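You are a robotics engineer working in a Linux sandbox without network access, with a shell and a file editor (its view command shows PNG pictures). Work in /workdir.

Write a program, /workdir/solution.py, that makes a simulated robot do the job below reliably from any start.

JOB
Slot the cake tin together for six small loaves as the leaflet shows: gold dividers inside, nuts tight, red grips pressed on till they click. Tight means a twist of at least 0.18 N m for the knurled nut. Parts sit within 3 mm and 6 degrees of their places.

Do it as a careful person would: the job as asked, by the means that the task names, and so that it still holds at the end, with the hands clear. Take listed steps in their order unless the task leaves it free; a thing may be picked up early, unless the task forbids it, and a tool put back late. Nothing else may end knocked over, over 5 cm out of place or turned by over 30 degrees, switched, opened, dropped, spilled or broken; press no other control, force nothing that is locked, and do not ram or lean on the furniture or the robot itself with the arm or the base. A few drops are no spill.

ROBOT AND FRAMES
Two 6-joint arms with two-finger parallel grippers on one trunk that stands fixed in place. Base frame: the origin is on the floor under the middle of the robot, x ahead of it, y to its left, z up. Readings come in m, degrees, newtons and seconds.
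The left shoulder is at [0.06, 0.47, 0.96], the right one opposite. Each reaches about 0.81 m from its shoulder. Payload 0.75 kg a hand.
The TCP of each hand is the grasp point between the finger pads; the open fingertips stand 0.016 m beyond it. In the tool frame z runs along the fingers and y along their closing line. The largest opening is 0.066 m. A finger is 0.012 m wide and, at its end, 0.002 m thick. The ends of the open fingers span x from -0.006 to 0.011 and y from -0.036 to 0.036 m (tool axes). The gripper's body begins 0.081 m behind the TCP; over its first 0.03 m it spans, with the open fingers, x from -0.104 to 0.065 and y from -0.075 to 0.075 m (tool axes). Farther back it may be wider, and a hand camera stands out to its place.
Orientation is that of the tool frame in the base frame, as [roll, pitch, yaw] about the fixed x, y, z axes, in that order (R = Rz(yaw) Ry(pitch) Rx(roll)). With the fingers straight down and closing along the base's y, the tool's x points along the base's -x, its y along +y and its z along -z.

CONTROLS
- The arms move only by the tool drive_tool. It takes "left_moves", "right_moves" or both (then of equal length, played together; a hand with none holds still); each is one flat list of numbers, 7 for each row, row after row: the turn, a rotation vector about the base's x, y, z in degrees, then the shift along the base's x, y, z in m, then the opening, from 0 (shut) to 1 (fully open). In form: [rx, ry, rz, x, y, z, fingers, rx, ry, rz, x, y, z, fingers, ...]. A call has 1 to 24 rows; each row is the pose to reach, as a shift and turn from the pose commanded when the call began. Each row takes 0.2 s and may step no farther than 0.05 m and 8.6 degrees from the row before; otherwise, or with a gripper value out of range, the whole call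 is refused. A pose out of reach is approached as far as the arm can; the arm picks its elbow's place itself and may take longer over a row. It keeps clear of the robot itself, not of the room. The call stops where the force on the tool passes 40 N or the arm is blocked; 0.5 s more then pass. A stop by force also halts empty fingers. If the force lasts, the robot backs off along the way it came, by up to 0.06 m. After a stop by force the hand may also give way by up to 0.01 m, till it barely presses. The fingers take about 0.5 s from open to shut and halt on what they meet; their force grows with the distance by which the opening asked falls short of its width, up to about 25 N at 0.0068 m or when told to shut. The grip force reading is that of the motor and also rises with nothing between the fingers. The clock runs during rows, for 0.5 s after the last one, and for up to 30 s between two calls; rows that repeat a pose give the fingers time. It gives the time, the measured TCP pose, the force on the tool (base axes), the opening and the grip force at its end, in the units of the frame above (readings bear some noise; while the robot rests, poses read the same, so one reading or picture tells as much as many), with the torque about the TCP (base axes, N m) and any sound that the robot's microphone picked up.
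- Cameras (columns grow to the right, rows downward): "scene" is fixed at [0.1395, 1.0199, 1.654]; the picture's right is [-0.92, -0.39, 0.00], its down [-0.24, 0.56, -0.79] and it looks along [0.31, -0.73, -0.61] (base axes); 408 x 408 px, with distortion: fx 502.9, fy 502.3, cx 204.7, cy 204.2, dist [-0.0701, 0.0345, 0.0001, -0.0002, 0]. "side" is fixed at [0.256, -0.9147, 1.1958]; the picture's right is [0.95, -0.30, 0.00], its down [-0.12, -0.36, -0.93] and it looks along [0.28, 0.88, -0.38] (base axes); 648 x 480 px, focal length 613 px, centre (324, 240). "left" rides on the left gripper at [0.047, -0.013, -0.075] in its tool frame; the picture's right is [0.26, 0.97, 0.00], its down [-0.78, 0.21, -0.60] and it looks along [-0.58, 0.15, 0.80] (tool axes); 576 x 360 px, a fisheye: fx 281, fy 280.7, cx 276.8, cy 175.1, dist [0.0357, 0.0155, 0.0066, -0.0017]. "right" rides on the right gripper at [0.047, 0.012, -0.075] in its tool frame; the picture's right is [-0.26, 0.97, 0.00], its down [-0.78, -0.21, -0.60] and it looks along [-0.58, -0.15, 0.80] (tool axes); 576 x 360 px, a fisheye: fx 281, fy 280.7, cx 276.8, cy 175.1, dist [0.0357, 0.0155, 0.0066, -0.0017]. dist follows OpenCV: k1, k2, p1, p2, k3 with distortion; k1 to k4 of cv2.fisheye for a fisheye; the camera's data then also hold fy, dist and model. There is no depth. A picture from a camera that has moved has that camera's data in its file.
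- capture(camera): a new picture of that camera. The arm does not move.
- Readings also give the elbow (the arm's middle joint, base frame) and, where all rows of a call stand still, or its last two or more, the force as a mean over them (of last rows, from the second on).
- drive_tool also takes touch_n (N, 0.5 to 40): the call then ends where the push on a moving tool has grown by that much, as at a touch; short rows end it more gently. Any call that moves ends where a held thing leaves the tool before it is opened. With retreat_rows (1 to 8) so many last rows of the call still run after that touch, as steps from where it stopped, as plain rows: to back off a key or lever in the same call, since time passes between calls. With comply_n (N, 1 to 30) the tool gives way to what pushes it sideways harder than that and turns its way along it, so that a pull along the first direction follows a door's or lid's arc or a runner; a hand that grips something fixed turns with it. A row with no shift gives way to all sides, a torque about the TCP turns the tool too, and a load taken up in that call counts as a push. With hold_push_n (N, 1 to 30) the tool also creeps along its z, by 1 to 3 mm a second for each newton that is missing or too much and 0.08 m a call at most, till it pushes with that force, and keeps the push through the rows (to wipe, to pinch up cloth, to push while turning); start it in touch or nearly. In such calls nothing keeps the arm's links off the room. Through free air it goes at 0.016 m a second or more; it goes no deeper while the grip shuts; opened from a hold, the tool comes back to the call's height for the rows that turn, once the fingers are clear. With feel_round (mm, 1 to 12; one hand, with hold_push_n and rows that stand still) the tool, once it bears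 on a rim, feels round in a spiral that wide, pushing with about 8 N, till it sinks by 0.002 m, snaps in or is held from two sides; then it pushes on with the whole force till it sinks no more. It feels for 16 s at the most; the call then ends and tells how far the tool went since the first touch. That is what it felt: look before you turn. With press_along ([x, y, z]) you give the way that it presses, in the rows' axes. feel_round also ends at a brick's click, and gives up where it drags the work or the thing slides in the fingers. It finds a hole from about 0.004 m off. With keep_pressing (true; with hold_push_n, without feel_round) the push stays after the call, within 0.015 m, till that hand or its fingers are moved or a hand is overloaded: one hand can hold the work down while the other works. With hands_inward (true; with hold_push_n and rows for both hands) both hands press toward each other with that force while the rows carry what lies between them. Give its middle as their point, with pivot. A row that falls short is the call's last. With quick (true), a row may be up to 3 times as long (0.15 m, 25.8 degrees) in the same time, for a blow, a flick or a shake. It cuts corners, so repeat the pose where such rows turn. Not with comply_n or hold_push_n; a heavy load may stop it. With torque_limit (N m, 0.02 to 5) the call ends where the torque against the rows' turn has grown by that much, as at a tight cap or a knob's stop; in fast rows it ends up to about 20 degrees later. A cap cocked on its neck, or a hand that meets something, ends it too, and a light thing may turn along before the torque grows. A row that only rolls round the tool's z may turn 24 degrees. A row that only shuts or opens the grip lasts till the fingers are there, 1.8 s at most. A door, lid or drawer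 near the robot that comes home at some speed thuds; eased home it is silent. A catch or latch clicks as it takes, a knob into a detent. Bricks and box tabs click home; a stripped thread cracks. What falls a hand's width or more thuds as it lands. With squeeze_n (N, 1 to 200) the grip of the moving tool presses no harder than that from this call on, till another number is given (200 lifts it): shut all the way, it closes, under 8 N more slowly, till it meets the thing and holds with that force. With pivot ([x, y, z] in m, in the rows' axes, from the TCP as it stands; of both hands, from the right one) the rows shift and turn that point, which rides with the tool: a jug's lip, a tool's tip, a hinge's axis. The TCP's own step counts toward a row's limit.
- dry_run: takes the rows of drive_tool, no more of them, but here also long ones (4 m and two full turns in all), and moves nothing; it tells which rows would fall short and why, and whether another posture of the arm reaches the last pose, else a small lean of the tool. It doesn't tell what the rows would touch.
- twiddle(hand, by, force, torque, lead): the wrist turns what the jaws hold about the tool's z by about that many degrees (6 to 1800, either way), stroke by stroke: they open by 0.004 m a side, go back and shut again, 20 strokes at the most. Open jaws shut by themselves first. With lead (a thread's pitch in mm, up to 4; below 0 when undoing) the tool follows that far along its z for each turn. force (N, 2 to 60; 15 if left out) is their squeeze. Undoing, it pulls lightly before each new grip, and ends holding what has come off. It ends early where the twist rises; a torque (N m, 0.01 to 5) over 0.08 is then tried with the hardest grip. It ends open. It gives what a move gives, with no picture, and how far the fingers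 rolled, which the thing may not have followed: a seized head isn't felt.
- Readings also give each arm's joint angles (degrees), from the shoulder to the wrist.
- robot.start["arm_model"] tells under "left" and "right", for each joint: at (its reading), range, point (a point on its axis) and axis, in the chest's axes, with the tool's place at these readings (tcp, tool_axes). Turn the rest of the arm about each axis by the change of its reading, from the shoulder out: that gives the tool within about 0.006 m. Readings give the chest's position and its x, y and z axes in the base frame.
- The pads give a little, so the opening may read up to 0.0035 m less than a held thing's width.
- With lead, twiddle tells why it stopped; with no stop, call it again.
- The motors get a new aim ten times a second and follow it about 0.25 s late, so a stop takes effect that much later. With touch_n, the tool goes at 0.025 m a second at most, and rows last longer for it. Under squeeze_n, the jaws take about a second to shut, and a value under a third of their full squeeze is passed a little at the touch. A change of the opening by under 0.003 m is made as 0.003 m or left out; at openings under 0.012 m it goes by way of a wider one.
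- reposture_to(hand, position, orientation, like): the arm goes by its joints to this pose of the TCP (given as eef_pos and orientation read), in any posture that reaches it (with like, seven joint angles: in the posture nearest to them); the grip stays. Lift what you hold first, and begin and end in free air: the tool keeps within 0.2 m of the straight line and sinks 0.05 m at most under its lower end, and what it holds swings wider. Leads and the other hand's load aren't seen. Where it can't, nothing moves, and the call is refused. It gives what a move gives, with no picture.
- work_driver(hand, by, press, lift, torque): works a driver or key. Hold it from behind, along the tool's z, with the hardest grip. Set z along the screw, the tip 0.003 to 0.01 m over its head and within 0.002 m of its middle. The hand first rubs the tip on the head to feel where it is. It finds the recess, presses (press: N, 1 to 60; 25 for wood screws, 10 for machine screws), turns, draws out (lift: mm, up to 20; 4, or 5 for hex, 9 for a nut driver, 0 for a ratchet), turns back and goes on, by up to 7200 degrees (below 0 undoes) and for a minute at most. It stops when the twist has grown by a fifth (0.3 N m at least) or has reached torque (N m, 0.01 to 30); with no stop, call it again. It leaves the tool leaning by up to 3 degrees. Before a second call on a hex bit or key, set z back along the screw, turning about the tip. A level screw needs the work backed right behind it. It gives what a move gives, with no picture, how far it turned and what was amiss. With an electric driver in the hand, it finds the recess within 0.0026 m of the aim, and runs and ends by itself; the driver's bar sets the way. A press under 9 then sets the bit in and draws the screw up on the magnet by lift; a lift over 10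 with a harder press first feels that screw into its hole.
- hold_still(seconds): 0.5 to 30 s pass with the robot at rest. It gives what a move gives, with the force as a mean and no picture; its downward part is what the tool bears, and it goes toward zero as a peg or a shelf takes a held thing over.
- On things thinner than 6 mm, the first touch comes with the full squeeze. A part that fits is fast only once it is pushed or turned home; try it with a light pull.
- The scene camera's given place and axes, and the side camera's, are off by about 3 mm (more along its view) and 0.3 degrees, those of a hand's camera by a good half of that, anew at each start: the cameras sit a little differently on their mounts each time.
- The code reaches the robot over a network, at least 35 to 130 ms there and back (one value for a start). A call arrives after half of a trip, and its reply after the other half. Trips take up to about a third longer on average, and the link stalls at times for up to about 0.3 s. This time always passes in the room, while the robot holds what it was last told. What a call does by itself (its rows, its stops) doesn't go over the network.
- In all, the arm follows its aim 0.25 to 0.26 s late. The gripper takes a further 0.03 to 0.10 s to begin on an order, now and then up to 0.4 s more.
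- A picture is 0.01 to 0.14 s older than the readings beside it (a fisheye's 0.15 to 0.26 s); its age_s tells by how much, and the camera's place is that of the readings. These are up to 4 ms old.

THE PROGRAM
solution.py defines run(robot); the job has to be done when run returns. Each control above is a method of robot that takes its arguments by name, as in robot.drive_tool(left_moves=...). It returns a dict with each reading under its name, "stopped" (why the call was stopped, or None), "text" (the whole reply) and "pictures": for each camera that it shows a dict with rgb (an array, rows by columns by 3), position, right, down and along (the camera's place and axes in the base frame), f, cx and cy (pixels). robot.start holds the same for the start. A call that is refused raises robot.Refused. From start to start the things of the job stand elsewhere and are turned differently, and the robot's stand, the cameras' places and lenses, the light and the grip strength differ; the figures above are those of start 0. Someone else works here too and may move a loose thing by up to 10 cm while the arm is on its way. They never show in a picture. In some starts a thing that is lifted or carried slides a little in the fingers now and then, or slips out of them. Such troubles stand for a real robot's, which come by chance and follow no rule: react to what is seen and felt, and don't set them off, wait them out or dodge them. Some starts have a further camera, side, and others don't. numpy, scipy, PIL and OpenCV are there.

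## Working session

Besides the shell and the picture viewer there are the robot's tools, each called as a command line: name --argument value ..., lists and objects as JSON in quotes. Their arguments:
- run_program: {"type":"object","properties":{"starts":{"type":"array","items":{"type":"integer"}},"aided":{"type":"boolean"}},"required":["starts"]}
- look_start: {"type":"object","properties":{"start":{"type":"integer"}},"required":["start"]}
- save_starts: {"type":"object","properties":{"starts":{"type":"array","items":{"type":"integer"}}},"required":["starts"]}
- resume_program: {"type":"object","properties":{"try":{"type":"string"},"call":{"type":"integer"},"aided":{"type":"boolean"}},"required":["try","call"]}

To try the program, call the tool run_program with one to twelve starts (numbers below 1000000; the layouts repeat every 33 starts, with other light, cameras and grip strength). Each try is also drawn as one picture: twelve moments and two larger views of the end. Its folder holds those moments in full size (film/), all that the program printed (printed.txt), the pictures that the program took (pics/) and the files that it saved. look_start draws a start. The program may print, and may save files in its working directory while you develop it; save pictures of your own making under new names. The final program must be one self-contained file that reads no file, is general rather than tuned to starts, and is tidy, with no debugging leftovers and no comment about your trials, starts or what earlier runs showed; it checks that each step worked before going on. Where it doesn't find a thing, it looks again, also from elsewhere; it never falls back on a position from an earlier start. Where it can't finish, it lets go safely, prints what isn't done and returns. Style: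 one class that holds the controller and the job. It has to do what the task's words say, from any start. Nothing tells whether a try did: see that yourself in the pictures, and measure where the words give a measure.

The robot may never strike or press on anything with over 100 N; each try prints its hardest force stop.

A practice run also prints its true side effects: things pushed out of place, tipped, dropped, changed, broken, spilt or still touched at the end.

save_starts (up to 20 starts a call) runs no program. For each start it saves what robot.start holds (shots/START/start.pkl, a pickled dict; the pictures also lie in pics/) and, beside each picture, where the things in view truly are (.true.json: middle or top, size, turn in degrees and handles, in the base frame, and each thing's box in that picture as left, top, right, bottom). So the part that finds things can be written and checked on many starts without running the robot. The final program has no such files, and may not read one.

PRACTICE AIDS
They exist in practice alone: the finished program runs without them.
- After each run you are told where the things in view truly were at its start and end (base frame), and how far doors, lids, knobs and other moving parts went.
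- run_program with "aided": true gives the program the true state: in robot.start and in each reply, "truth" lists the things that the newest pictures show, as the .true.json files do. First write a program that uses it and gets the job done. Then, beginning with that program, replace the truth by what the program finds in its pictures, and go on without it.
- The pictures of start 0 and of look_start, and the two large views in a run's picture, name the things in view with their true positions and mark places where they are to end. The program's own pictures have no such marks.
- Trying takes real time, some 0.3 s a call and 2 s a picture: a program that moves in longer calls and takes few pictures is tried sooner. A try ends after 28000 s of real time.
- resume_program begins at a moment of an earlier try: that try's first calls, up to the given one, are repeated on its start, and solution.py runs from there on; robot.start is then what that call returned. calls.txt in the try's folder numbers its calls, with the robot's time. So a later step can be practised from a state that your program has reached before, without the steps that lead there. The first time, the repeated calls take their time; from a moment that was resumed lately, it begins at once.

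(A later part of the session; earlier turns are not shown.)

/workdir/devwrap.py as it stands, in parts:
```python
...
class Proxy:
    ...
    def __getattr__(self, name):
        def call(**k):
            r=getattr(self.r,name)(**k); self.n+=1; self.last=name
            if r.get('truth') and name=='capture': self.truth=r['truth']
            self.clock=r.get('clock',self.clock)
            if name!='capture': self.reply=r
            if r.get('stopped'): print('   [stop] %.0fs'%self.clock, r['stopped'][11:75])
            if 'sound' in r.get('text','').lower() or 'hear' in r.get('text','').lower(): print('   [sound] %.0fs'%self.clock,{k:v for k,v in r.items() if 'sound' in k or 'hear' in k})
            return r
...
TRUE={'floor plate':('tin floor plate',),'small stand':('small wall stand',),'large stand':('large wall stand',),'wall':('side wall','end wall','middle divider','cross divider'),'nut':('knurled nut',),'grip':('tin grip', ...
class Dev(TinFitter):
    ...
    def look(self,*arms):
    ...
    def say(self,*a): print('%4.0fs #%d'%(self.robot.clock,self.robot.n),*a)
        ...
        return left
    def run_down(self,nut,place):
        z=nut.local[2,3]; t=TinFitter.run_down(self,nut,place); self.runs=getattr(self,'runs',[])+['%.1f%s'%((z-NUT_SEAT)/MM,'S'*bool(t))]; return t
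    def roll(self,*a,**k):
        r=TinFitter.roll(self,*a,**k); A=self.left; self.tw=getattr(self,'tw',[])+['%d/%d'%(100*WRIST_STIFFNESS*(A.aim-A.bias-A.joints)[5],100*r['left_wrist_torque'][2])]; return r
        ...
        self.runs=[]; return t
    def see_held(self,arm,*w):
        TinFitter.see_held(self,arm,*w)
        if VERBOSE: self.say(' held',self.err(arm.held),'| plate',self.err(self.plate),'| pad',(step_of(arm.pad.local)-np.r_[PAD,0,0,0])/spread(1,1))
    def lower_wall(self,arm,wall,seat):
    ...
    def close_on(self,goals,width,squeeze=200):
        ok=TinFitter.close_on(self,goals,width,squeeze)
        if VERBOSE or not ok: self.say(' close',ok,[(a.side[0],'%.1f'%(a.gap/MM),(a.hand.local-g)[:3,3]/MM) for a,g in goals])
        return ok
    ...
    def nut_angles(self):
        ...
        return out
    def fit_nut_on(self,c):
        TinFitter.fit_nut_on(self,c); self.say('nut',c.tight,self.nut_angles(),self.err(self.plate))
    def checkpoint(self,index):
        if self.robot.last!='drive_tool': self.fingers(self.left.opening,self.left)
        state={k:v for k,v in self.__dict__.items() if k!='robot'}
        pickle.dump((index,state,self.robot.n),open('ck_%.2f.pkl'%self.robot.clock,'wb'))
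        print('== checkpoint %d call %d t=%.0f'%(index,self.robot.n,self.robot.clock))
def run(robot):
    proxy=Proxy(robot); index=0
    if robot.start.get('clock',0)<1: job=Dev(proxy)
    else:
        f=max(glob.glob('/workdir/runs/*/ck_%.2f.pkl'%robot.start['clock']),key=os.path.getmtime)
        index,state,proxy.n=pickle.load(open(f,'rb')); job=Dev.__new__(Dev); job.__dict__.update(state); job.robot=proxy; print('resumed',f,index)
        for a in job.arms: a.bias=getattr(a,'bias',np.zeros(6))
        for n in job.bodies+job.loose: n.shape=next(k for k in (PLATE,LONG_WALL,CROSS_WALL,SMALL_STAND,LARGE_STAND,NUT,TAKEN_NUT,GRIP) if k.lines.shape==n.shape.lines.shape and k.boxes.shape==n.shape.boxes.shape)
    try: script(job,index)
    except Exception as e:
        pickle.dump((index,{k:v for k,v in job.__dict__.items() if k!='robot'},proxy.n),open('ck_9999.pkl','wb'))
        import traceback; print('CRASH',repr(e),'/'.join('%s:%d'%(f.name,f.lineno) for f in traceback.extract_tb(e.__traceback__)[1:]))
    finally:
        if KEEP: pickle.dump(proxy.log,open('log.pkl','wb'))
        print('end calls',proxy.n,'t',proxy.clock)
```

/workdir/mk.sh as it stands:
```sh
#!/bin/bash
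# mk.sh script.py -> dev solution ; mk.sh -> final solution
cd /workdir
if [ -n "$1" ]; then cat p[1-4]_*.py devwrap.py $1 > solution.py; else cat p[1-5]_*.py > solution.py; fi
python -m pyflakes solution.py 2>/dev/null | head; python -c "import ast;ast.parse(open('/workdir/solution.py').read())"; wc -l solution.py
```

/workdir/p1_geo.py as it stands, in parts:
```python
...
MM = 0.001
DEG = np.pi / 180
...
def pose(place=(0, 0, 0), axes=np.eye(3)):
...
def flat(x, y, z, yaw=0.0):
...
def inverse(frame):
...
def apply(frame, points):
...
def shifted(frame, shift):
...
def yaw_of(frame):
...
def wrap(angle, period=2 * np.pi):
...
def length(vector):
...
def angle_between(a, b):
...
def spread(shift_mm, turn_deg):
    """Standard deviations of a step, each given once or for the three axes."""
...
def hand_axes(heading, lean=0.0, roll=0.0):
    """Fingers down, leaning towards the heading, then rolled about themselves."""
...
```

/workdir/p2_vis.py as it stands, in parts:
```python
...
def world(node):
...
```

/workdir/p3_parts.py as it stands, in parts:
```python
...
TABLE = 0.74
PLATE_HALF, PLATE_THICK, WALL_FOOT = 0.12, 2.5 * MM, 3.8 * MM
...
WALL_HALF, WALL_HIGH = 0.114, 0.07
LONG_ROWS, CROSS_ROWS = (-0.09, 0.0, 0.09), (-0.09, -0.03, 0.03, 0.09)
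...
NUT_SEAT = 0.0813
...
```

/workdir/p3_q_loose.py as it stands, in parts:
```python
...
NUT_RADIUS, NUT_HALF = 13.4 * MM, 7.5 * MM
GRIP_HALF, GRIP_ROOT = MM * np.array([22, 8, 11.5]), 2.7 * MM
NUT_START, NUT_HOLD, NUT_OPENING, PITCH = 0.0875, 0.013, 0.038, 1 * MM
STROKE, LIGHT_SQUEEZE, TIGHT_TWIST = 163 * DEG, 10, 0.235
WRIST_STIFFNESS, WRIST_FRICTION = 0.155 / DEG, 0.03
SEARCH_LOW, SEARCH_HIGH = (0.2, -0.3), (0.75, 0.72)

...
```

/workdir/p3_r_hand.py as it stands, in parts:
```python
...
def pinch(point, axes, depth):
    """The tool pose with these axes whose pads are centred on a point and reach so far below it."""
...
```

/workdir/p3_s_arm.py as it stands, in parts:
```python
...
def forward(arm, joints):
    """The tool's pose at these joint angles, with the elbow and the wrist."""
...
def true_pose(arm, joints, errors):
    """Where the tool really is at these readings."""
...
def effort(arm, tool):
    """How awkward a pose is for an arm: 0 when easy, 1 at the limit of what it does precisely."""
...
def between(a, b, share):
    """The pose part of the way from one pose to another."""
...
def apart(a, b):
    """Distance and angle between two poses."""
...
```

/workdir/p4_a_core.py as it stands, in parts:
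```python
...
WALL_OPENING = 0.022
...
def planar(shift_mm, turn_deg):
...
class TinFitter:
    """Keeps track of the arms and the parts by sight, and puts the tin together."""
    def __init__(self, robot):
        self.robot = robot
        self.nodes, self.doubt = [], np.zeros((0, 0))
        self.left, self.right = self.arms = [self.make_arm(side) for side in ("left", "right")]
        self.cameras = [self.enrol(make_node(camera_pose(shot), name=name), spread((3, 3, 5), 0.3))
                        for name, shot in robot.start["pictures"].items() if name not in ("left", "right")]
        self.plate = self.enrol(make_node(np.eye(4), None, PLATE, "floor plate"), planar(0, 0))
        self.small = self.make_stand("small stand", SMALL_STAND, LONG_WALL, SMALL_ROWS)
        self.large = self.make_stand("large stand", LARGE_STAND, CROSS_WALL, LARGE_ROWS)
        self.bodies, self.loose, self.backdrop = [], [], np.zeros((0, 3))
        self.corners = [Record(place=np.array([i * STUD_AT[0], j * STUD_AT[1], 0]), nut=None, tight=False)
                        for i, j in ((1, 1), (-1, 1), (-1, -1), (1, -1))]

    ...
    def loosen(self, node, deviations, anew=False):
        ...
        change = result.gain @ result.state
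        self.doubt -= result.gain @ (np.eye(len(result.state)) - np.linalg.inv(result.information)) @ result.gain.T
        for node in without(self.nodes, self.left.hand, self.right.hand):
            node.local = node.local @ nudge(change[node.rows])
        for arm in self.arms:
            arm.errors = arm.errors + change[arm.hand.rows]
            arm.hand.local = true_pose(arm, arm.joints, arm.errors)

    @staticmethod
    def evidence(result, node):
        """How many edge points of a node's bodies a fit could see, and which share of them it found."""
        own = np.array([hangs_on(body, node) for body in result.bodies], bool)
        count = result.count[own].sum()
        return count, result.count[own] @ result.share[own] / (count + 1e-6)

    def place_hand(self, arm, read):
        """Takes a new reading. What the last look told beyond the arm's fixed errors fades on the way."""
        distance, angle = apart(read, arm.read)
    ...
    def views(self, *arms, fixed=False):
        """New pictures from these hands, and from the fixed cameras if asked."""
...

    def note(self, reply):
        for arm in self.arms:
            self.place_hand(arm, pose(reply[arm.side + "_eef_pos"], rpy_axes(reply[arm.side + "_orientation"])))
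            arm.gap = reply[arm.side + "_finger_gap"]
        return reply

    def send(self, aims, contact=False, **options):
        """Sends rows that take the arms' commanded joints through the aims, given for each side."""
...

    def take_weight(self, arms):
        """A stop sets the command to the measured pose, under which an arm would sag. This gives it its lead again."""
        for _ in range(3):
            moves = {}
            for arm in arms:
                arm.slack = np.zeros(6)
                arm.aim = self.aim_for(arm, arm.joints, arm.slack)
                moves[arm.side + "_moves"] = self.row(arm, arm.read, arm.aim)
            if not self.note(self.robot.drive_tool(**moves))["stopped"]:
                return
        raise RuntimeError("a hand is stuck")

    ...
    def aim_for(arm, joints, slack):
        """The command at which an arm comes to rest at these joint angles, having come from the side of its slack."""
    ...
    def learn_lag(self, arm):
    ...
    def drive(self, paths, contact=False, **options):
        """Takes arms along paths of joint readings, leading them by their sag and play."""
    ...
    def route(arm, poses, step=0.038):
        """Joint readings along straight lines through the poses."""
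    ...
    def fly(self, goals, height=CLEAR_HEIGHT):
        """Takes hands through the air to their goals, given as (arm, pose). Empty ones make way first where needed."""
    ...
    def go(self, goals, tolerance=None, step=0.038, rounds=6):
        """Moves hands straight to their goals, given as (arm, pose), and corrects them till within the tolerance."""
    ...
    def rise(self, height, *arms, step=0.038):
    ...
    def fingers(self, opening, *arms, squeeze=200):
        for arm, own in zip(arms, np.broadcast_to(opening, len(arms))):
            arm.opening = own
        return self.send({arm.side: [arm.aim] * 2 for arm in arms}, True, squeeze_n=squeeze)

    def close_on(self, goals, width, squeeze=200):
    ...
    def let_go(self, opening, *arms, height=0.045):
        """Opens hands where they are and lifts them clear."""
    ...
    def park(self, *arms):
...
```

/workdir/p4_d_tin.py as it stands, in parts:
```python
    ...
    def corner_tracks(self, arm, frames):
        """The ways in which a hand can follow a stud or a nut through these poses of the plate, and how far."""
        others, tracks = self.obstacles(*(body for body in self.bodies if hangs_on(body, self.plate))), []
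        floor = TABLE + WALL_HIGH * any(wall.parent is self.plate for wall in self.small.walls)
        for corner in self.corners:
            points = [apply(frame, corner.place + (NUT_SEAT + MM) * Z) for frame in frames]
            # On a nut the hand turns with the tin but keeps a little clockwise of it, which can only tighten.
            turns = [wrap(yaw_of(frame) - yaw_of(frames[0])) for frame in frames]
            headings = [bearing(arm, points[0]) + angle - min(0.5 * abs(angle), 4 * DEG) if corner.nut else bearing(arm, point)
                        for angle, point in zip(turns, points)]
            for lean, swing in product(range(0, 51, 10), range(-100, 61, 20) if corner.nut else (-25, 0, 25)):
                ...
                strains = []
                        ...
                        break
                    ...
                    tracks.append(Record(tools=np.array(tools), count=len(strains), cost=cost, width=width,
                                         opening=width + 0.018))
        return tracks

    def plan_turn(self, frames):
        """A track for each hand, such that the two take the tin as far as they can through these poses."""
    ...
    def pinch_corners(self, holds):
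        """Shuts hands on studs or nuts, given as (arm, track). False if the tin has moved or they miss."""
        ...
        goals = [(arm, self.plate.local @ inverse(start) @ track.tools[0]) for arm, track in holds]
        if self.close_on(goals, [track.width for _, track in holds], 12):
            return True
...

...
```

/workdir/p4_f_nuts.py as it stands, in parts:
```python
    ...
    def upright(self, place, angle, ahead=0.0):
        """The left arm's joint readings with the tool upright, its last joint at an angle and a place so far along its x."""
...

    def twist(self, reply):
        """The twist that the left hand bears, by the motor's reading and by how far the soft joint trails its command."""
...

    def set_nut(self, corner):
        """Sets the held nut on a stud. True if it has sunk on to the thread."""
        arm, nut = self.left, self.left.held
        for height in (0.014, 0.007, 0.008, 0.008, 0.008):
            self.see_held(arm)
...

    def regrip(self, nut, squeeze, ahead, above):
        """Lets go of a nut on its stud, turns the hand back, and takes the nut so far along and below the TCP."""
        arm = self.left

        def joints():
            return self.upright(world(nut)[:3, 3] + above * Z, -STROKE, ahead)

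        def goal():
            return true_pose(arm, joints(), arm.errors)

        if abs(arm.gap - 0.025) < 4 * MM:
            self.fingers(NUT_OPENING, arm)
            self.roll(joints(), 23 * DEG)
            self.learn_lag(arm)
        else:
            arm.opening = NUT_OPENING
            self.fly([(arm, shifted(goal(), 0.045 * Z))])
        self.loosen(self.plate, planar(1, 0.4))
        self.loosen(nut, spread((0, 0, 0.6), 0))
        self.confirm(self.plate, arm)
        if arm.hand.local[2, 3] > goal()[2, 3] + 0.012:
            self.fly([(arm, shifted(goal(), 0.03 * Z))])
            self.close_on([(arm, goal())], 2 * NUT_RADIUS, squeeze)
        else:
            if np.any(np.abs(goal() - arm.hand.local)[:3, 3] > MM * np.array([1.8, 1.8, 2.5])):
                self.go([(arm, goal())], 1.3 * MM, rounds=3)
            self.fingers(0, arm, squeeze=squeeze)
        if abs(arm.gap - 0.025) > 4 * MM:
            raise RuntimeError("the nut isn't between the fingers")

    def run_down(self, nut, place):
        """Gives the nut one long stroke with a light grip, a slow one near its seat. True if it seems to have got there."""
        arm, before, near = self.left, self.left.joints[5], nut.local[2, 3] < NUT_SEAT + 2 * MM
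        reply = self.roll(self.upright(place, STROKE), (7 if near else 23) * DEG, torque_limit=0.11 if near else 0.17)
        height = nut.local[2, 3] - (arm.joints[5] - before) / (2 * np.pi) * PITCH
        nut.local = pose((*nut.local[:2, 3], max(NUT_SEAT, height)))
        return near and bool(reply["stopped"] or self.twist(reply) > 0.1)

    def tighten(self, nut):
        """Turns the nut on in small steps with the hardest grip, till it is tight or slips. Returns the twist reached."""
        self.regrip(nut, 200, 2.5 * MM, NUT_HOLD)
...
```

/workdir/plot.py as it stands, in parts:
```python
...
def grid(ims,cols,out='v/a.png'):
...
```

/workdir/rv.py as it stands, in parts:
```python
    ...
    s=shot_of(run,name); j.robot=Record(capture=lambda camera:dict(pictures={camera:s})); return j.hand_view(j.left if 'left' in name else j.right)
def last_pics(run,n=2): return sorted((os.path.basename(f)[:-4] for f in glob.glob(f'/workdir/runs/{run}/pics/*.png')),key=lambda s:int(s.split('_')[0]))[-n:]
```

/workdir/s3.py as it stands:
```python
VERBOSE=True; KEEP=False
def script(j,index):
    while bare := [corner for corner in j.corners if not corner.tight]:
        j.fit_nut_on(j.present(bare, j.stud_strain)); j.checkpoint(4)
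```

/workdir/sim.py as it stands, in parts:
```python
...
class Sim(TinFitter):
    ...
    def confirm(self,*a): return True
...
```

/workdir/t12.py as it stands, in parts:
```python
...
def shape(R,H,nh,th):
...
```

View /workdir/v/a.png

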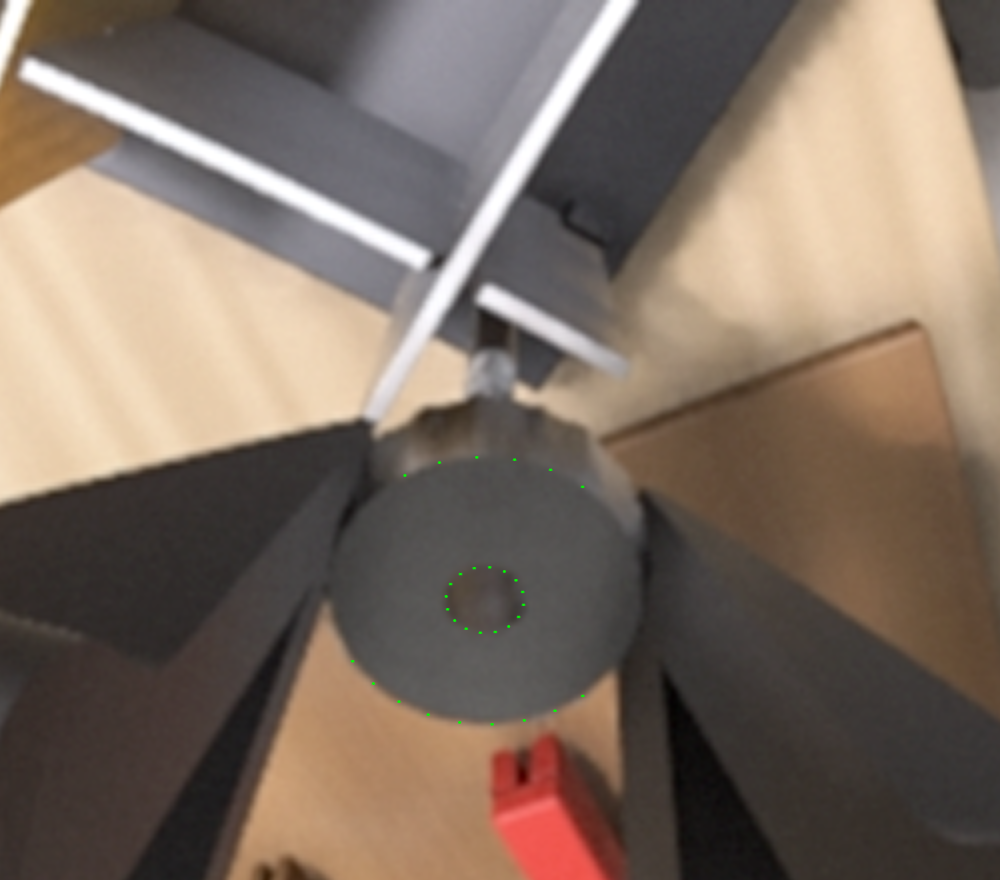

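```bash
cd /workdir && cat > lp.py <<'EOF'
import sys,glob,os,cv2,numpy as np
run,n=sys.argv[1],int(sys.argv[2]); cols=int(sys.argv[3]) if len(sys.argv)>3 else 3; skip=int(sys.argv[4]) if len(sys.argv)>4 else 0
F=sorted(glob.glob(f'/workdir/runs/{run}/pics/*.png'),key=lambda s:int(os.path.basename(s).split('_')[0])); F=F[len(F)-n-skip:len(F)-skip]
I=[]
for f in F:
    im=cv2.imread(f); s=min(480/im.shape[1],300/im.shape[0]); im=cv2.resize(im,None,fx=s,fy=s,interpolation=cv2.INTER_AREA); c=np.zeros((300,480,3),np.uint8); c[:im.shape[0],:im.shape[1]]=im
    cv2.putText(c,os.path.basename(f)[:-4],(4,16),0,0.55,(0,255,255),2); I.append(c)
while len(I)%cols: I.append(I[0]*0)
cv2.imwrite('/workdir/v/a.png',np.vstack([np.hstack(I[i:i+cols]) for i in range(0,len(I),cols)]))
EOF
python lp.py 030_start0 6
```

```text
(no output)
```

View /workdir/v/a.png

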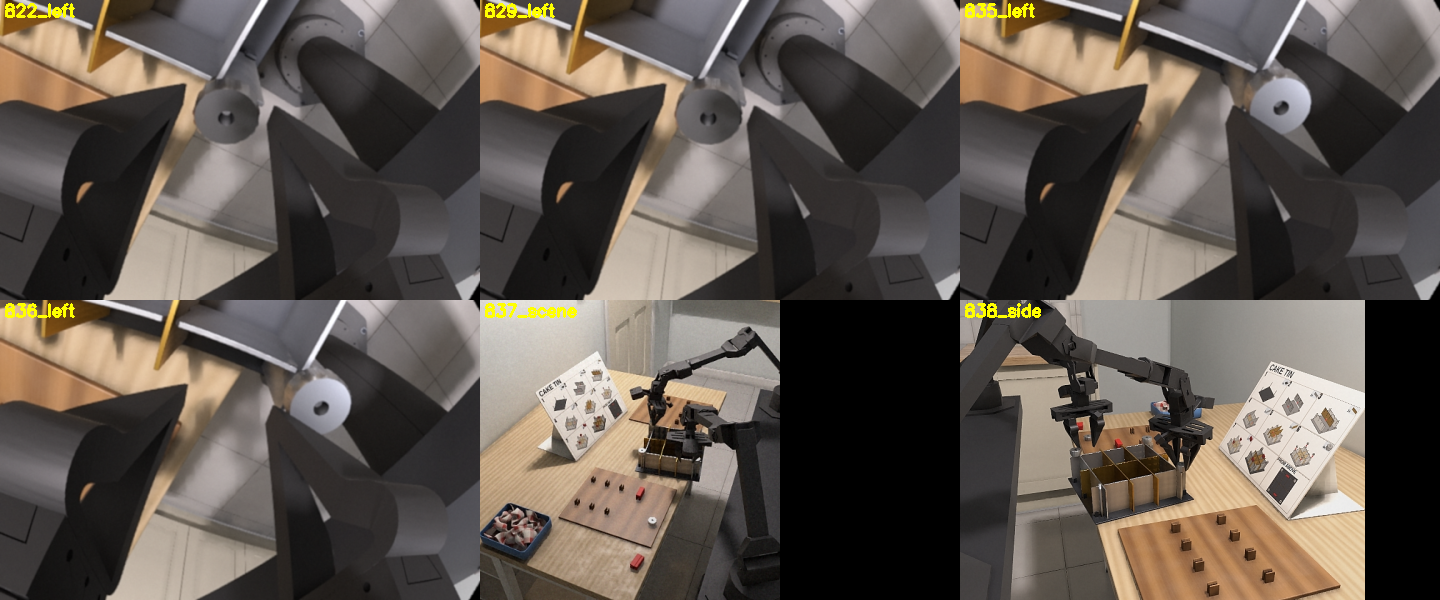

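```bash
cd /workdir && python - <<'EOF'
s=open('p4_f_nuts.py').read()
a=s.index('    def roll'); b=s.index('    def twist')
s=s[:a]+'''    def roll(self, joints, fast, **options):
        """Turns the left hand's last joint, which shakes the other joints' play out. Fast rows may do nothing but roll."""
        arm = self.left
        last = self.aim_for(arm, joints, 0)
        count = int(abs(last - arm.aim)[5] / ((23 if fast else 7) * DEG)) + 2
        aims = np.linspace(np.r_[last[:5], arm.aim[5]], last, count) if fast else np.linspace(arm.aim, last, count)[1:]
        reply = self.send({arm.side: [*aims, last]}, True, **options)
        arm.slack[:5] = 0
        return reply

'''+s[b:]
s=s.replace("for height in (0.014, 0.007, 0.008, 0.008, 0.008):","for height in (0.014, *[0.007] * 8):")
a=s.index('    def regrip'); b=s.index('    def fit_nut_on')
s=s[:a]+'''    def regrip(self, nut, squeeze, ahead, above):
        """Lets go of a nut on its stud, turns the hand back, and takes the nut so far along and below the TCP."""
        arm = self.left

        def goal():
            return true_pose(arm, self.upright(world(nut)[:3, 3] + above * Z, -STROKE, ahead), arm.errors)

        if arm.opening == 0:
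            place = apply(arm.hand.local, arm.ahead * X)
            self.loosen(self.plate, planar(0.5, 0.2) * length((place - world(nut)[:3, 3])[:2]) / MM)
            self.fingers(NUT_OPENING, arm)
            self.roll(self.upright(np.r_[place[:2], goal()[2, 3]], -STROKE, ahead), True)
            self.learn_lag(arm)
        for _ in range(3):
            self.loosen(self.plate, planar(1, 0.4))
            self.loosen(nut, spread((0, 0, 0.5), 0))
            self.confirm(self.plate, arm)
            miss = np.abs(goal() - arm.hand.local)[:3, 3]
            if miss.max() > 7 * MM:
                arm.opening = NUT_OPENING
                self.rise(max(0, 0.03 + (goal() - arm.hand.local)[2, 3]), arm)
                self.fly([(arm, shifted(goal(), 0.03 * Z))])
                self.confirm(self.plate, arm)
                self.close_on([(arm, goal())], 2 * NUT_RADIUS, squeeze)
            else:
                if np.any(miss > MM * np.array([1.5, 1.5, 2])):
                    self.go([(arm, goal())], 1.2 * MM, rounds=3)
                self.fingers(0, arm, squeeze=squeeze)
            if abs(arm.gap - 0.025) < 4 * MM:
                arm.ahead = ahead
                return
            self.let_go(NUT_OPENING, arm)
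            self.loosen(self.plate, planar(4, 2))
        raise RuntimeError("can't get hold of a nut on its stud")

    def screw(self, nut, angle, fast=False, **options):
        """Turns the nut in the left hand about its stud, till the last joint is at an angle."""
        arm, before = self.left, self.left.joints[5]
        reply = self.roll(self.upright(arm.axis, angle, arm.ahead * (not fast)), fast, **options)
        height = nut.local[2, 3] - (arm.joints[5] - before) / (2 * np.pi) * PITCH
        nut.local = pose((*nut.local[:2, 3], max(NUT_SEAT, height)))
        return reply

    def tighten(self, nut):
        """One slow stroke with the hardest grip, in small steps once the nut bites. Returns the twist that it has borne."""
        arm, last, most, free = self.left, 0, 0, False
        self.regrip(nut, 200, 2.2 * MM, NUT_HOLD)
        arm.axis = apply(arm.hand.local, arm.ahead * X)
        while most < TIGHT_TWIST and last > most - 0.08 and arm.aim[5] < STROKE - 3 * DEG:
            step = 84 if free else np.interp(last, (0.1, 0.2), (6.5, 2.5))
            reply = self.screw(nut, min(STROKE, (arm.aim - arm.bias)[5] + step * DEG), **{"torque_limit": 0.07} if free else {})
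            twist = 0 if reply["stopped"] else self.twist(reply)
            last, most, free = twist, max(most, min(last + 0.02, twist)), twist < 0.06 and not reply["stopped"]
            if arm.gap < 0.021 or length((apply(arm.hand.local, arm.ahead * X) - arm.axis)[:2]) > 5 * MM:
                break
        return most

    def screw_down(self, nut):
        """Runs the nut down and tightens it. True once it sits on the walls and has borne the twist."""
        arm, twists = self.left, []
        if arm.opening == 0:
            self.fingers(0, arm, squeeze=LIGHT_SQUEEZE)
            arm.axis, arm.ahead = arm.hand.local[:3, 3], 0
            self.screw(nut, STROKE, True, torque_limit=0.17)
        for _ in range(16):
            if nut.local[2, 3] > NUT_SEAT + 2 * MM:
                self.regrip(nut, LIGHT_SQUEEZE, 0.7 * MM, NUT_HOLD + MM)
                arm.axis = world(nut)[:3, 3] + (NUT_HOLD + MM) * Z
                self.screw(nut, STROKE, True, torque_limit=0.17)
            else:
                twists.append(self.tighten(nut))
                if max(twists) > TIGHT_TWIST or sum(twist > 0.85 * TIGHT_TWIST for twist in twists) > 2:
                    return True
        return False

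'''+s[b:]
open('p4_f_nuts.py','w').write(s)
s=open('p3_q_loose.py').read()
s=s.replace("0.0875, 0.013, 0.038, 1 * MM","0.0875, 0.013, 0.043, 1 * MM")
open('p3_q_loose.py','w').write(s)
s=open('p4_a_core.py').read()
s=s.replace('''        for arm, own in zip(arms, np.broadcast_to(opening, len(arms))):
            arm.opening = own
        return self.send({arm.side: [arm.aim] * 2 for arm in arms}, True, squeeze_n=squeeze)
''','''        squeezes = np.broadcast_to(squeeze, len(arms))
        for arm, own in zip(arms, np.broadcast_to(opening, len(arms))):
            arm.opening = own
        for force in np.unique(squeezes):
            self.send({arm.side: [arm.aim] * 2 for arm, own in zip(arms, squeezes) if own == force}, True,
                      squeeze_n=float(force))
''')
open('p4_a_core.py','w').write(s)
s=open('p4_d_tin.py').read()
s=s.replace("if self.close_on(goals, [track.width for _, track in holds], 12):","if self.close_on(goals, [track.width for _, track in holds], [track.squeeze for _, track in holds]):")
s=s.replace("opening=width + 0.018))","opening=width + 0.018, squeeze=12 if corner.nut else 200))")
open('p4_d_tin.py','w').write(s)
s=open('devwrap.py').read()
a=s.index('    def run_down'); b=s.index('    def see_held')
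s=s[:a]+'''    def screw(self,nut,angle,fast=False,**k):
        z=nut.local[2,3]; r=TinFitter.screw(self,nut,angle,fast,**k); A=self.left
        self.tw=getattr(self,'tw',[])+['%.1f'%((z-NUT_SEAT)/MM) if fast else '%d:%d/%d%s'%(A.joints[5]/DEG,100*WRIST_STIFFNESS*(A.aim-A.bias-A.joints)[5],100*r['left_wrist_torque'][2],'S'*bool(r['stopped']))]; return r
    def tighten(self,nut):
        t=TinFitter.tighten(self,nut); A=self.left
        if VERBOSE: self.say('  ',*self.tw,'| z %.1f twist %.2f'%((nut.local[2,3]-NUT_SEAT)/MM,t),'walk',(apply(A.hand.local,A.ahead*X)-A.axis)/MM,'gap %.1f'%(A.gap/MM))
        self.tw=[]; return t
'''+s[b:]
s=s.replace("if r.get('stopped'): print(","if r.get('stopped') and 'torque grew' not in r['stopped']: print(")
s=s.replace("""        if VERBOSE: self.say(' held',""","""        if VERBOSE>1 or VERBOSE and arm.held.name=='grip': self.say(' held',""")
s=s.replace("if VERBOSE or not ok: self.say(' close'","if VERBOSE>1 or not ok: self.say(' close'")
open('devwrap.py','w').write(s)
EOF
./mk.sh s3.py; python sim.py prepare,long_walls,cross_walls,nuts 0 2>&1 | tail -5
```

```text
2336 solution.py
0 cpu14 t721 n539 move_nut move_grip roll91 slide_l38 turn15/15 slide_s50 l(-14,24,0.9) l(-14,32,0.5) slide_s16 l(1,32,0.4) r(-18,0,0.0) r(-18,0,0.1) r(-18,0,0.0) r(-18,0,0.0) nut0.2 turn9/9 nut0.1 turn18/18 nut0.1 turn17/17n nut0.1 {'body': '-5@nuts/present/turn_tin l[ 0.31 -0.08  0.83]'}
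```

resume_program --try "030_start0" --call 597 --aided true

```text
start 0: the program ran to its end; ended at 1385 s after 360 calls; force stops 0; side effects: none; picture: runs/031_start0/film.png
truly, at the start (base frame, m): tin floor plate middle [0.54, -0.076, 0.782], turned -91.0 degrees; side wall middle [0.565, 0.23, 0.783], turned -90.0 degrees; side wall middle [0.675, 0.23, 0.783], turned -90.0 degrees; middle divider middle [0.62, 0.23, 0.783], turned -90.0 degrees; end wall middle [0.532, -0.271, 0.783], turned -1.0 degrees; end wall middle [0.529, -0.391, 0.783], turned -1.0 degrees; cross divider middle [0.531, -0.331, 0.783], turned -1.0 degrees; cross divider middle [0.528, -0.451, 0.783], turned -1.0 degrees; knurled nut middle [0.488, 0.23, 0.755], turned 71.0 degrees; knurled nut middle [0.477, 0.395, 0.747], turned 113.0 degrees; knurled nut middle [0.425, 0.197, 0.755], turned -90.0 degrees; knurled nut middle [0.438, 0.09, 0.754], turned -119.0 degrees; tin grip middle [0.372, 0.348, 0.752], turned -99.0 degrees; tin grip middle [0.493, 0.175, 0.759], turned -90.0 degrees; small wall stand middle [0.545, 0.23, 0.754], turned -90.0 degrees
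truly, at the end (base frame, m): tin floor plate middle [0.445, -0.073, 0.782], turned 91.0 degrees; side wall middle [0.535, -0.071, 0.779], turned 90.0 degrees; side wall middle [0.356, -0.073, 0.779], turned 91.0 degrees; middle divider middle [0.445, -0.072, 0.779], turned 91.0 degrees; end wall middle [0.444, 0.018, 0.779], turned -179.0 degrees; end wall middle [0.446, -0.162, 0.779], turned -180.0 degrees; cross divider middle [0.445, -0.043, 0.779], turned -179.0 degrees; cross divider middle [0.446, -0.103, 0.779], turned -179.0 degrees; knurled nut middle [0.544, -0.171, 0.821], turned -9.0 degrees; knurled nut middle [0.543, 0.026, 0.821], turned 62.0 degrees; knurled nut middle [0.347, -0.172, 0.821], turned 133.0 degrees; knurled nut middle [0.346, 0.024, 0.821], turned 59.0 degrees; tin grip middle [0.371, 0.428, 0.748], turned -99.0 degrees; tin grip middle [0.463, 0.178, 0.759], turned -90.0 degrees; large wall stand middle [0.53, -0.389, 0.754], turned -90.0 degrees; cake tin leaflet middle [0.839, -0.124, 0.873], turned -95.0 degrees
resumed /workdir/runs/030_start0/ck_849.20.pkl 4
   [stop] 874s row 10 (left hand): the held thing left the tool; the commanded 
   look 618 lr 0.23 n729 strain 2.2 48 23 15 25 84 7 5 13 11 8 6 -
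 909s #639 turned [447.4 -79. ] -2 off [-0.8  5.1] 4.8 [0.6 1.1 0. ] y-0.4 t0 ['258@821', '-', '-', '40@821']
 948s #670   lower left 3.1 [ 0.4 -0.2] Fz 10.3
1051s #720    5/3 27/24 23/26 33/34 6.2 6.1 5.2 4.2 3.1 2.1 -156:4/2 -73:16/5 -66:14/5 -60:17/0 24:4/3 108:-4/4 | z 0.1 twist 0.07 walk [-0.2  0.2 -0.6] gap 24.1
1066s #732    -156:4/2 -103:3/-14S -99:43/17 -97:49/21 | z 0.0 twist 0.29 walk [ 1.   1.1 -0.5] gap 24.3
1069s #736 nut True ['258@821', '332@821', '-', '42@821'] [1.3 0.6 0. ] y0.2 t0
== checkpoint 4 call 737 t=1072
   [stop] 1097s row 9 (left hand): the held thing left the tool; the commanded p
   look 759 lr 0.46 n547 strain 4.4 59 85 25 30 26 22 36 39 52 41 61 - -
1169s #803 turned [447.4 -79.4] -89 off [-5.5 -1.2] 3.1 [ 0.9  0.5 -0. ] y0.3 t0 ['259@821', '332@821', '-', '42@821']
1219s #845   lower left 3.9 [-0.3  0.5] Fz 7.3
1336s #918    6.2 5.6 4.8 3.9 3.0 2.1 -156:4/3 -74:30/7 -70:32/5 -66:32/0 -60:29/5 -56:32/2 -51:32/2 -46:26/3 -40:32/3 -35:28/2 -30:31/5 -26:31/0 -20:26/6 -15:25/3 -9:25/6 -4:26/-1 2:20/3 9:24/0 16:13/3 | z 0.7 twist 0.16 walk [ 3.2  1.6 -1.6] gap 24.1
1366s #941    -157:6/2 -74:29/3 -69:28/1 -63:24/5 -57:25/3 -51:33/2 -47:29/2 -41:29/4 -36:29/0 -30:24/1 -24:29/5 -19:26/1 -12:20/4 -6:27/-1 0:24/4 6:17/0 | z 0.6 twist 0.14 walk [ 1.1 -0.1 -0.1] gap 24.1
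1380s #952    -156:9/-1 -96:25/-6S -91:44/26 -89:52/33 | z 0.3 twist 0.34 walk [ 0.8  1.5 -0.8] gap 24.9
1382s #956 nut True ['260@821', '331@821', '328@821', '42@821'] [ 1.   0.7 -0. ] y-0.5 t0
== checkpoint 4 call 957 t=1385
end calls 957 t 1384.6
```

```bash
cd /workdir && cat > s4.py <<'EOF'
VERBOSE=True; KEEP=False
def script(j,index):
    def sync(a):
        j.fingers(a.opening,a); q=a.joints; t=j.robot.clock; T=forward(a,a.aim)[0]
        r=j.note(j.robot.reposture_to(hand=a.side,position=[float(v) for v in T[:3,3]],orientation=[float(v) for v in Rotation.from_matrix(T[:3,:3]).as_euler('xyz',degrees=True)],like=[float(v) for v in j.robot.reply[a.side+'_joint angles']]))
        print('sync',a.side,'bias',a.bias/DEG,'moved',(a.joints-q)/DEG,'miss',(j.aim_for(a,a.joints,a.slack)-a.bias-a.aim)/DEG,'%.1fs'%(j.robot.clock-t)); a.bias*=0
        return r
    j.rise(0.03,*j.arms)
    for a in j.arms: r=sync(a)
    print(r['text'][:200])
    goal=flat(0.4474,-0.079,TABLE,-2*DEG); start=j.plate.local; distance,angle=apart(start,goal)
    shares = np.linspace(0, 1, int(max(distance / 0.012, angle / (6 * DEG))) + 3)
    frames = [pose(between(start, goal, min(1, 2 * share))[:3, 3], between(start, goal, share)) for share in shares]
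    holds = list(zip(j.arms, j.plan_turn(frames)))
    print([(len(t.tools),round(angle_between(t.tools[0][:3,2],-Z)/DEG),t.tools[0][:3,3]/MM,t.tools[-1][:3,3]/MM) for a,t in holds])
    j.pinch_corners(holds); M=j.plate.local@inverse(start); n=len(holds[0][1].tools)
    for k in range(0,n,2):
        r=j.drive({a.side:j.route(a,[M@T for T in t.tools[max(k-1,0):k+1]],0.016) for a,t in holds},contact=True)
        j.views(*j.arms); P=[t for t in j.robot.truth if 'plate' in t['name']][0]; F=flat(*P['centre'][:2],TABLE,P['yaw']*DEG); S=apply(F,[c.place+0.0823*Z for c in j.corners])
        def stud(a): L=apply(inverse(a.hand.local),S); return L[length(L).argmin()]/MM
        print(k,'yaw %.0f/%.0f'%(wrap(P['yaw']*DEG-yaw_of(frames[k]),np.pi/2)/DEG,yaw_of(frames[k])/DEG),*[x for a,t in holds for x in ('|',(a.hand.local-M@t.tools[k])[:3,3]/MM,np.round(r[a.side+'_ft_force']),'%.1f'%(a.gap/MM),stud(a))])
        if r['stopped']: break
    j.let_go(0.024,*j.arms,height=0.07)
    for a in j.arms: sync(a)
EOF
./mk.sh s4.py
```

```text
2356 solution.py
```

resume_program --try "030_start0" --call 597 --aided true

```text
start 0: the program ran to its end; ended at 889 s after 39 calls; force stops 0; side effects: none; picture: runs/032_start0/film.png
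truly, at the start (base frame, m): tin floor plate middle [0.54, -0.076, 0.782], turned -91.0 degrees; side wall middle [0.565, 0.23, 0.783], turned -90.0 degrees; side wall middle [0.675, 0.23, 0.783], turned -90.0 degrees; middle divider middle [0.62, 0.23, 0.783], turned -90.0 degrees; end wall middle [0.532, -0.271, 0.783], turned -1.0 degrees; end wall middle [0.529, -0.391, 0.783], turned -1.0 degrees; cross divider middle [0.531, -0.331, 0.783], turned -1.0 degrees; cross divider middle [0.528, -0.451, 0.783], turned -1.0 degrees; knurled nut middle [0.488, 0.23, 0.755], turned 71.0 degrees; knurled nut middle [0.477, 0.395, 0.747], turned 113.0 degrees; knurled nut middle [0.425, 0.197, 0.755], turned -90.0 degrees; knurled nut middle [0.438, 0.09, 0.754], turned -119.0 degrees; tin grip middle [0.372, 0.348, 0.752], turned -99.0 degrees; tin grip middle [0.493, 0.175, 0.759], turned -90.0 degrees; small wall stand middle [0.545, 0.23, 0.754], turned -90.0 degrees
truly, at the end (base frame, m): tin floor plate middle [0.431, -0.077, 0.782], turned -130.0 degrees; side wall middle [0.362, -0.02, 0.779], turned -130.0 degrees; side wall middle [0.499, -0.136, 0.779], turned -130.0 degrees; middle divider middle [0.431, -0.077, 0.779], turned -130.0 degrees; end wall middle [0.373, -0.146, 0.779], turned -40.0 degrees; end wall middle [0.489, -0.009, 0.779], turned -40.0 degrees; cross divider middle [0.412, -0.1, 0.779], turned -40.0 degrees; cross divider middle [0.45, -0.055, 0.779], turned -40.0 degrees; knurled nut middle [0.42, 0.062, 0.821], turned 128.0 degrees; knurled nut middle [0.477, 0.395, 0.747], turned 113.0 degrees; knurled nut middle [0.57, -0.065, 0.821], turned -90.0 degrees; knurled nut middle [0.382, 0.275, 0.755], turned -6.0 degrees; tin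 grip middle [0.371, 0.428, 0.748], turned -99.0 degrees; tin grip middle [0.463, 0.176, 0.759], turned -89.0 degrees; large wall stand middle [0.53, -0.389, 0.754], turned -90.0 degrees; small wall stand middle [0.514, 0.232, 0.754], turned -89.0 degrees
resumed /workdir/runs/030_start0/ck_849.20.pkl 4
sync left bias [-0.3 -0.3  2.2  1.  -1.4  0.3] moved [-0.  -0.2  1.3  0.9 -1.   0. ] miss [ 0.3  0.2 -0.9 -0.2  0.4 -0.2] 0.8s
sync right bias [-0.5  0.   0.4  0.  -0.6 -0.4] moved [-0.4 -0.1  0.1  0.  -0.3 -0.3] miss [ 0.2 -0.3 -0.4 -0.   0.3  0.1] 0.8s
clock: 853.7
left_eef_pos: [0.3508, 0.0339, 0.9235]
left_orientation: [179.4, -0.1, -84.4]
left_ft_force: [4.2, -7.5, -1.1]
left_wrist_torque: [0.08, 0.11, 0.04]
left_finger_gap: 0.0382
left_grip_forc
[(17, 50, array([ 343.6, -157.5,  834.2]), array([350.5,  33.1, 834.2])), (17, 10, array([ 541.8, -174.6,  834.9]), array([ 345.5, -174. ,  834.9]))]
0 yaw 0/88 | [ 0.9  0.7 -0.7] [-2.  3. -3.] 5.1 [ 1.2 -1.  16.1] | [-0.9 -0.1 -1.7] [ 2.  1. -1.] 5.1 [ 2.1 -0.8 10.7]
2 yaw 3/77 | [-5.2 -2.1 -0.9] [  5. -10.  -5.] 5.1 [ 0.9 -1.9 16. ] | [-5.4  7.6 -2.1] [ 8.  8. -2.] 5.1 [ 2.1 -0.5 10.4]
4 yaw 5/65 | [-9.1 -3.5 -0.9] [  2. -11.  -5.] 5.1 [ 0.1 -1.3 17. ] | [-6.2  8.7 -1.9] [ 7.  8. -2.] 5.1 [ 1.6 -1.5 10.6]
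6 yaw 5/54 | [-11.9  -5.1  -0.6] [  2. -10.  -5.] 5.1 [ 1.  -1.7 16.4] | [-5.6  7.5 -2. ] [ 6.  9. -2.] 5.3 [ 2.3 -1.2 10.4]
   [stop] 881s row 3 (left hand): the held thing left the tool; the commanded p
8 yaw 7/43 | [5.  2.  2.3] [ 0. -1. -0.] 0.0 [ -6.4 -21.5  29.5] | [-0.8  2.7 -1.7] [ 0.  0. -0.] 5.1 [ 1.6 -0.9 10.8]
sync left bias [-0.   0.1  1.  -0.2 -0.3  0.5] moved [ 0.  -0.   0.3 -0.8 -0.   1.4] miss [ 0.  -0.2 -0.8 -0.4  0.2  0.8] 0.9s
sync right bias [ 0.1  0.1  0.8 -0.3 -0.1  0.4] moved [-0.  -0.   0.3 -0.2 -0.2 -0.1] miss [-0.2 -0.3 -0.8  0.2  0.1 -0.5] 0.7s
end calls 636 t 888.6
```

```bash
cd /workdir
python - <<'EOF'
s=open('p4_a_core.py').read()
a=s.index('    def take_weight'); b=s.index('    @staticmethod\n    def row')
s=s[:a]+'''    def take_weight(self, arms):
        """Commands arms to stay where they are. After a stop they would sag, under a command that isn't known exactly."""
        for arm in arms:
            arm.slack = np.zeros(6)
            arm.aim = self.aim_for(arm, arm.joints, arm.slack)
            tool = forward(arm, arm.aim)[0]
            angles = Rotation.from_matrix(tool[:3, :3]).as_euler("xyz", degrees=True)
            self.note(self.robot.reposture_to(hand=arm.side, position=tool[:3, 3].tolist(), orientation=angles.tolist(),
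                                              like=list(self.readings[arm.side + "_joint angles"])))

'''+s[b:]
s=s.replace('''    def note(self, reply):
''','''    def note(self, reply):
        self.readings = reply
''')
s=s.replace("        self.robot = robot\n","        self.robot, self.readings = robot, robot.start\n")
open('p4_a_core.py','w').write(s)
s=open('p4_f_nuts.py').read()
a=s.index('    def twist'); b=s.index('    def set_nut')
s=s[:a]+s[b:]
s=s.replace('twist = 0 if reply["stopped"] else self.twist(reply)','twist = 0 if reply["stopped"] else reply["left_wrist_torque"][2] - WRIST_FRICTION')
open('p4_f_nuts.py','w').write(s)
s=open('p3_q_loose.py').read()
s=s.replace('''TIGHT_TWIST = 163 * DEG, 10, 0.235
WRIST_STIFFNESS, WRIST_FRICTION = 0.155 / DEG, 0.03
''','''TIGHT_TWIST, WRIST_FRICTION = 163 * DEG, 10, 0.235, 0.03
''')
open('p3_q_loose.py','w').write(s)
s=open('devwrap.py').read()
s=s.replace("100*WRIST_STIFFNESS*(A.aim","15.5/DEG*(A.aim")
s=s.replace("job.robot=proxy; print('resumed',f,index)","job.robot=proxy; job.readings=robot.start; job.take_weight(job.arms)")
s=s.replace("    def checkpoint(self,index):","""    def grid(self):
        T=self.robot.truth; P=[t for t in T if 'plate' in t['name']]; W=[t for t in T if t['name'] in TRUE['wall'] and length(t['centre']-self.plate.local[:3,3])<0.13]
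        if not P: return '?'
        L=(np.array([t['centre'] for t in W])-P[0]['centre'])@self.plate.local[:3,:3]; seats=np.array([(0,r,-0.0032) for r in LONG_ROWS]+[(r,0,-0.0032) for r in CROSS_ROWS])
        D=np.array([l-seats[length(seats-l).argmin()] for l in L])/MM
        return 'grid %s max %.1f'%(D.mean(0),length(D).max())
    def checkpoint(self,index):""")
open('devwrap.py','w').write(s)
EOF
cat > s4.py <<'EOF'
VERBOSE=True; KEEP=False
def script(j,index):
    j.park(j.left); a=j.right; F=j.plate.local
    best=min(((effort(a,T),k,T) for k,T in enumerate(F@flat(x,y,0,h)@pinch((0,0,WALL_FOOT+WALL_HIGH-8*MM),hand_axes(0),9*MM) for x in (-0.06,0.06) for y in (-0.09,0,0.09) for h in (0,np.pi))))
    T=best[2]; a.opening=WALL_OPENING; j.fly([(a,shifted(T,0.05*Z))]); j.look(a); print(j.grid(),j.nut_angles())
    T=j.plate.local@inverse(F)@T; print(j.close_on([(a,T)],2*MM))
    for d in (8,16,24,0,-12,-24,-32,0):
        r=j.drive({'right':j.route(a,[shifted(T,d*MM*F[:3,0])],8*MM)},contact=True); j.views(a)
        P=[t for t in j.robot.truth if 'plate' in t['name']][0]
        print(d,(a.hand.local-T)[:3,3]@F[:3,:3]/MM,'F',np.array(r['right_ft_force'])@F[:3,:3],j.grid(),(P['centre']-F[:3,3])@F[:3,:2]/MM,P['yaw'])
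    j.let_go(0.016,a,height=0.06); print(j.nut_angles())
EOF
./mk.sh s4.py
```

```text
2342 solution.py
```

resume_program --try "030_start0" --call 460 --aided true

```text
start 0: the program ran to its end; ended at 671 s after 31 calls; force stops 0; side effects: none; picture: runs/033_start0/film.png
truly, at the start (base frame, m): tin floor plate middle [0.54, -0.076, 0.782], turned -91.0 degrees; side wall middle [0.565, 0.23, 0.783], turned -90.0 degrees; side wall middle [0.675, 0.23, 0.783], turned -90.0 degrees; middle divider middle [0.62, 0.23, 0.783], turned -90.0 degrees; end wall middle [0.532, -0.271, 0.783], turned -1.0 degrees; end wall middle [0.529, -0.391, 0.783], turned -1.0 degrees; cross divider middle [0.531, -0.331, 0.783], turned -1.0 degrees; cross divider middle [0.528, -0.451, 0.783], turned -1.0 degrees; knurled nut middle [0.488, 0.23, 0.755], turned 71.0 degrees; knurled nut middle [0.477, 0.395, 0.747], turned 113.0 degrees; knurled nut middle [0.425, 0.197, 0.755], turned -90.0 degrees; knurled nut middle [0.438, 0.09, 0.754], turned -119.0 degrees; tin grip middle [0.372, 0.348, 0.752], turned -99.0 degrees; tin grip middle [0.493, 0.175, 0.759], turned -90.0 degrees; small wall stand middle [0.545, 0.23, 0.754], turned -90.0 degrees
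truly, at the end (base frame, m): tin floor plate middle [0.41, -0.096, 0.782], turned -53.0 degrees; side wall middle [0.34, -0.153, 0.779], turned -53.0 degrees; side wall middle [0.482, -0.042, 0.779], turned -53.0 degrees; middle divider middle [0.411, -0.097, 0.779], turned -53.0 degrees; end wall middle [0.465, -0.169, 0.779], turned 38.0 degrees; end wall middle [0.357, -0.026, 0.779], turned 38.0 degrees; cross divider middle [0.429, -0.121, 0.779], turned 38.0 degrees; cross divider middle [0.393, -0.074, 0.779], turned 38.0 degrees; knurled nut middle [0.457, 0.231, 0.755], turned 72.0 degrees; knurled nut middle [0.477, 0.395, 0.747], turned 113.0 degrees; knurled nut middle [0.429, 0.042, 0.821], turned -13.0 degrees; knurled nut middle [0.382, 0.275, 0.755], turned -6.0 degrees; tin grip middle [0.371, 0.428, 0.748], turned -99.0 degrees; tin grip middle [0.463, 0.176, 0.759], turned -89.0 degrees; large wall stand middle [0.532, -0.396, 0.754], turned -89.0 degrees; cake tin leaflet middle [0.839, -0.124, 0.873], turned -95.0 degrees
grid [-0.9 -0.2  0.2] max 1.5 ['-', '-', '-', '40@821']
True
8 [-0.9 -0.1 -0.7] F [-2.2  6.   0.1] grid [-0.9 -0.4  0.2] max 1.5 [0.5 2.3] -53.0
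16 [-0.2 -0.3 -0.8] F [-3.3  4.7  1.1] grid [-0.7 -0.2  0.2] max 1.5 [0.5 2.3] -53.0
24 [ 0.1 -0.6 -0.8] F [-6.3  8.2  1.8] grid [-0.4 -0.1  0.2] max 0.9 [0.5 2.3] -53.0
0 [ 0.2  0.  -0.5] F [ 1.  -6.3 -1.8] grid [0.  0.  0.2] max 0.7 [0.5 2.3] -53.0
-12 [-1.4  0.6 -0.7] F [ 3.3 -8.3 -2.5] grid [-0.5 -0.2  0.2] max 1.4 [0.5 2.3] -53.0
-24 [-4.5  1.  -0.3] F [ 5.8 -2.6 -6.1] grid [-2.4  0.2  0.3] max 3.8 [-0.9  2.1] -53.0
-32 [-17.9   0.2   0.1] F [ 4.5  1.4 -4.7] grid [-2.2  0.4  0.3] max 3.4 [-14.3   1. ] -53.0
0 [-16.2  -0.5  -0.5] F [-3.3  6.8  0.5] grid [-1.7  0.2  0.2] max 2.9 [-14.3   1. ] -53.0
['-', '-', '-', '40@821']
end calls 491 t 671.3
```

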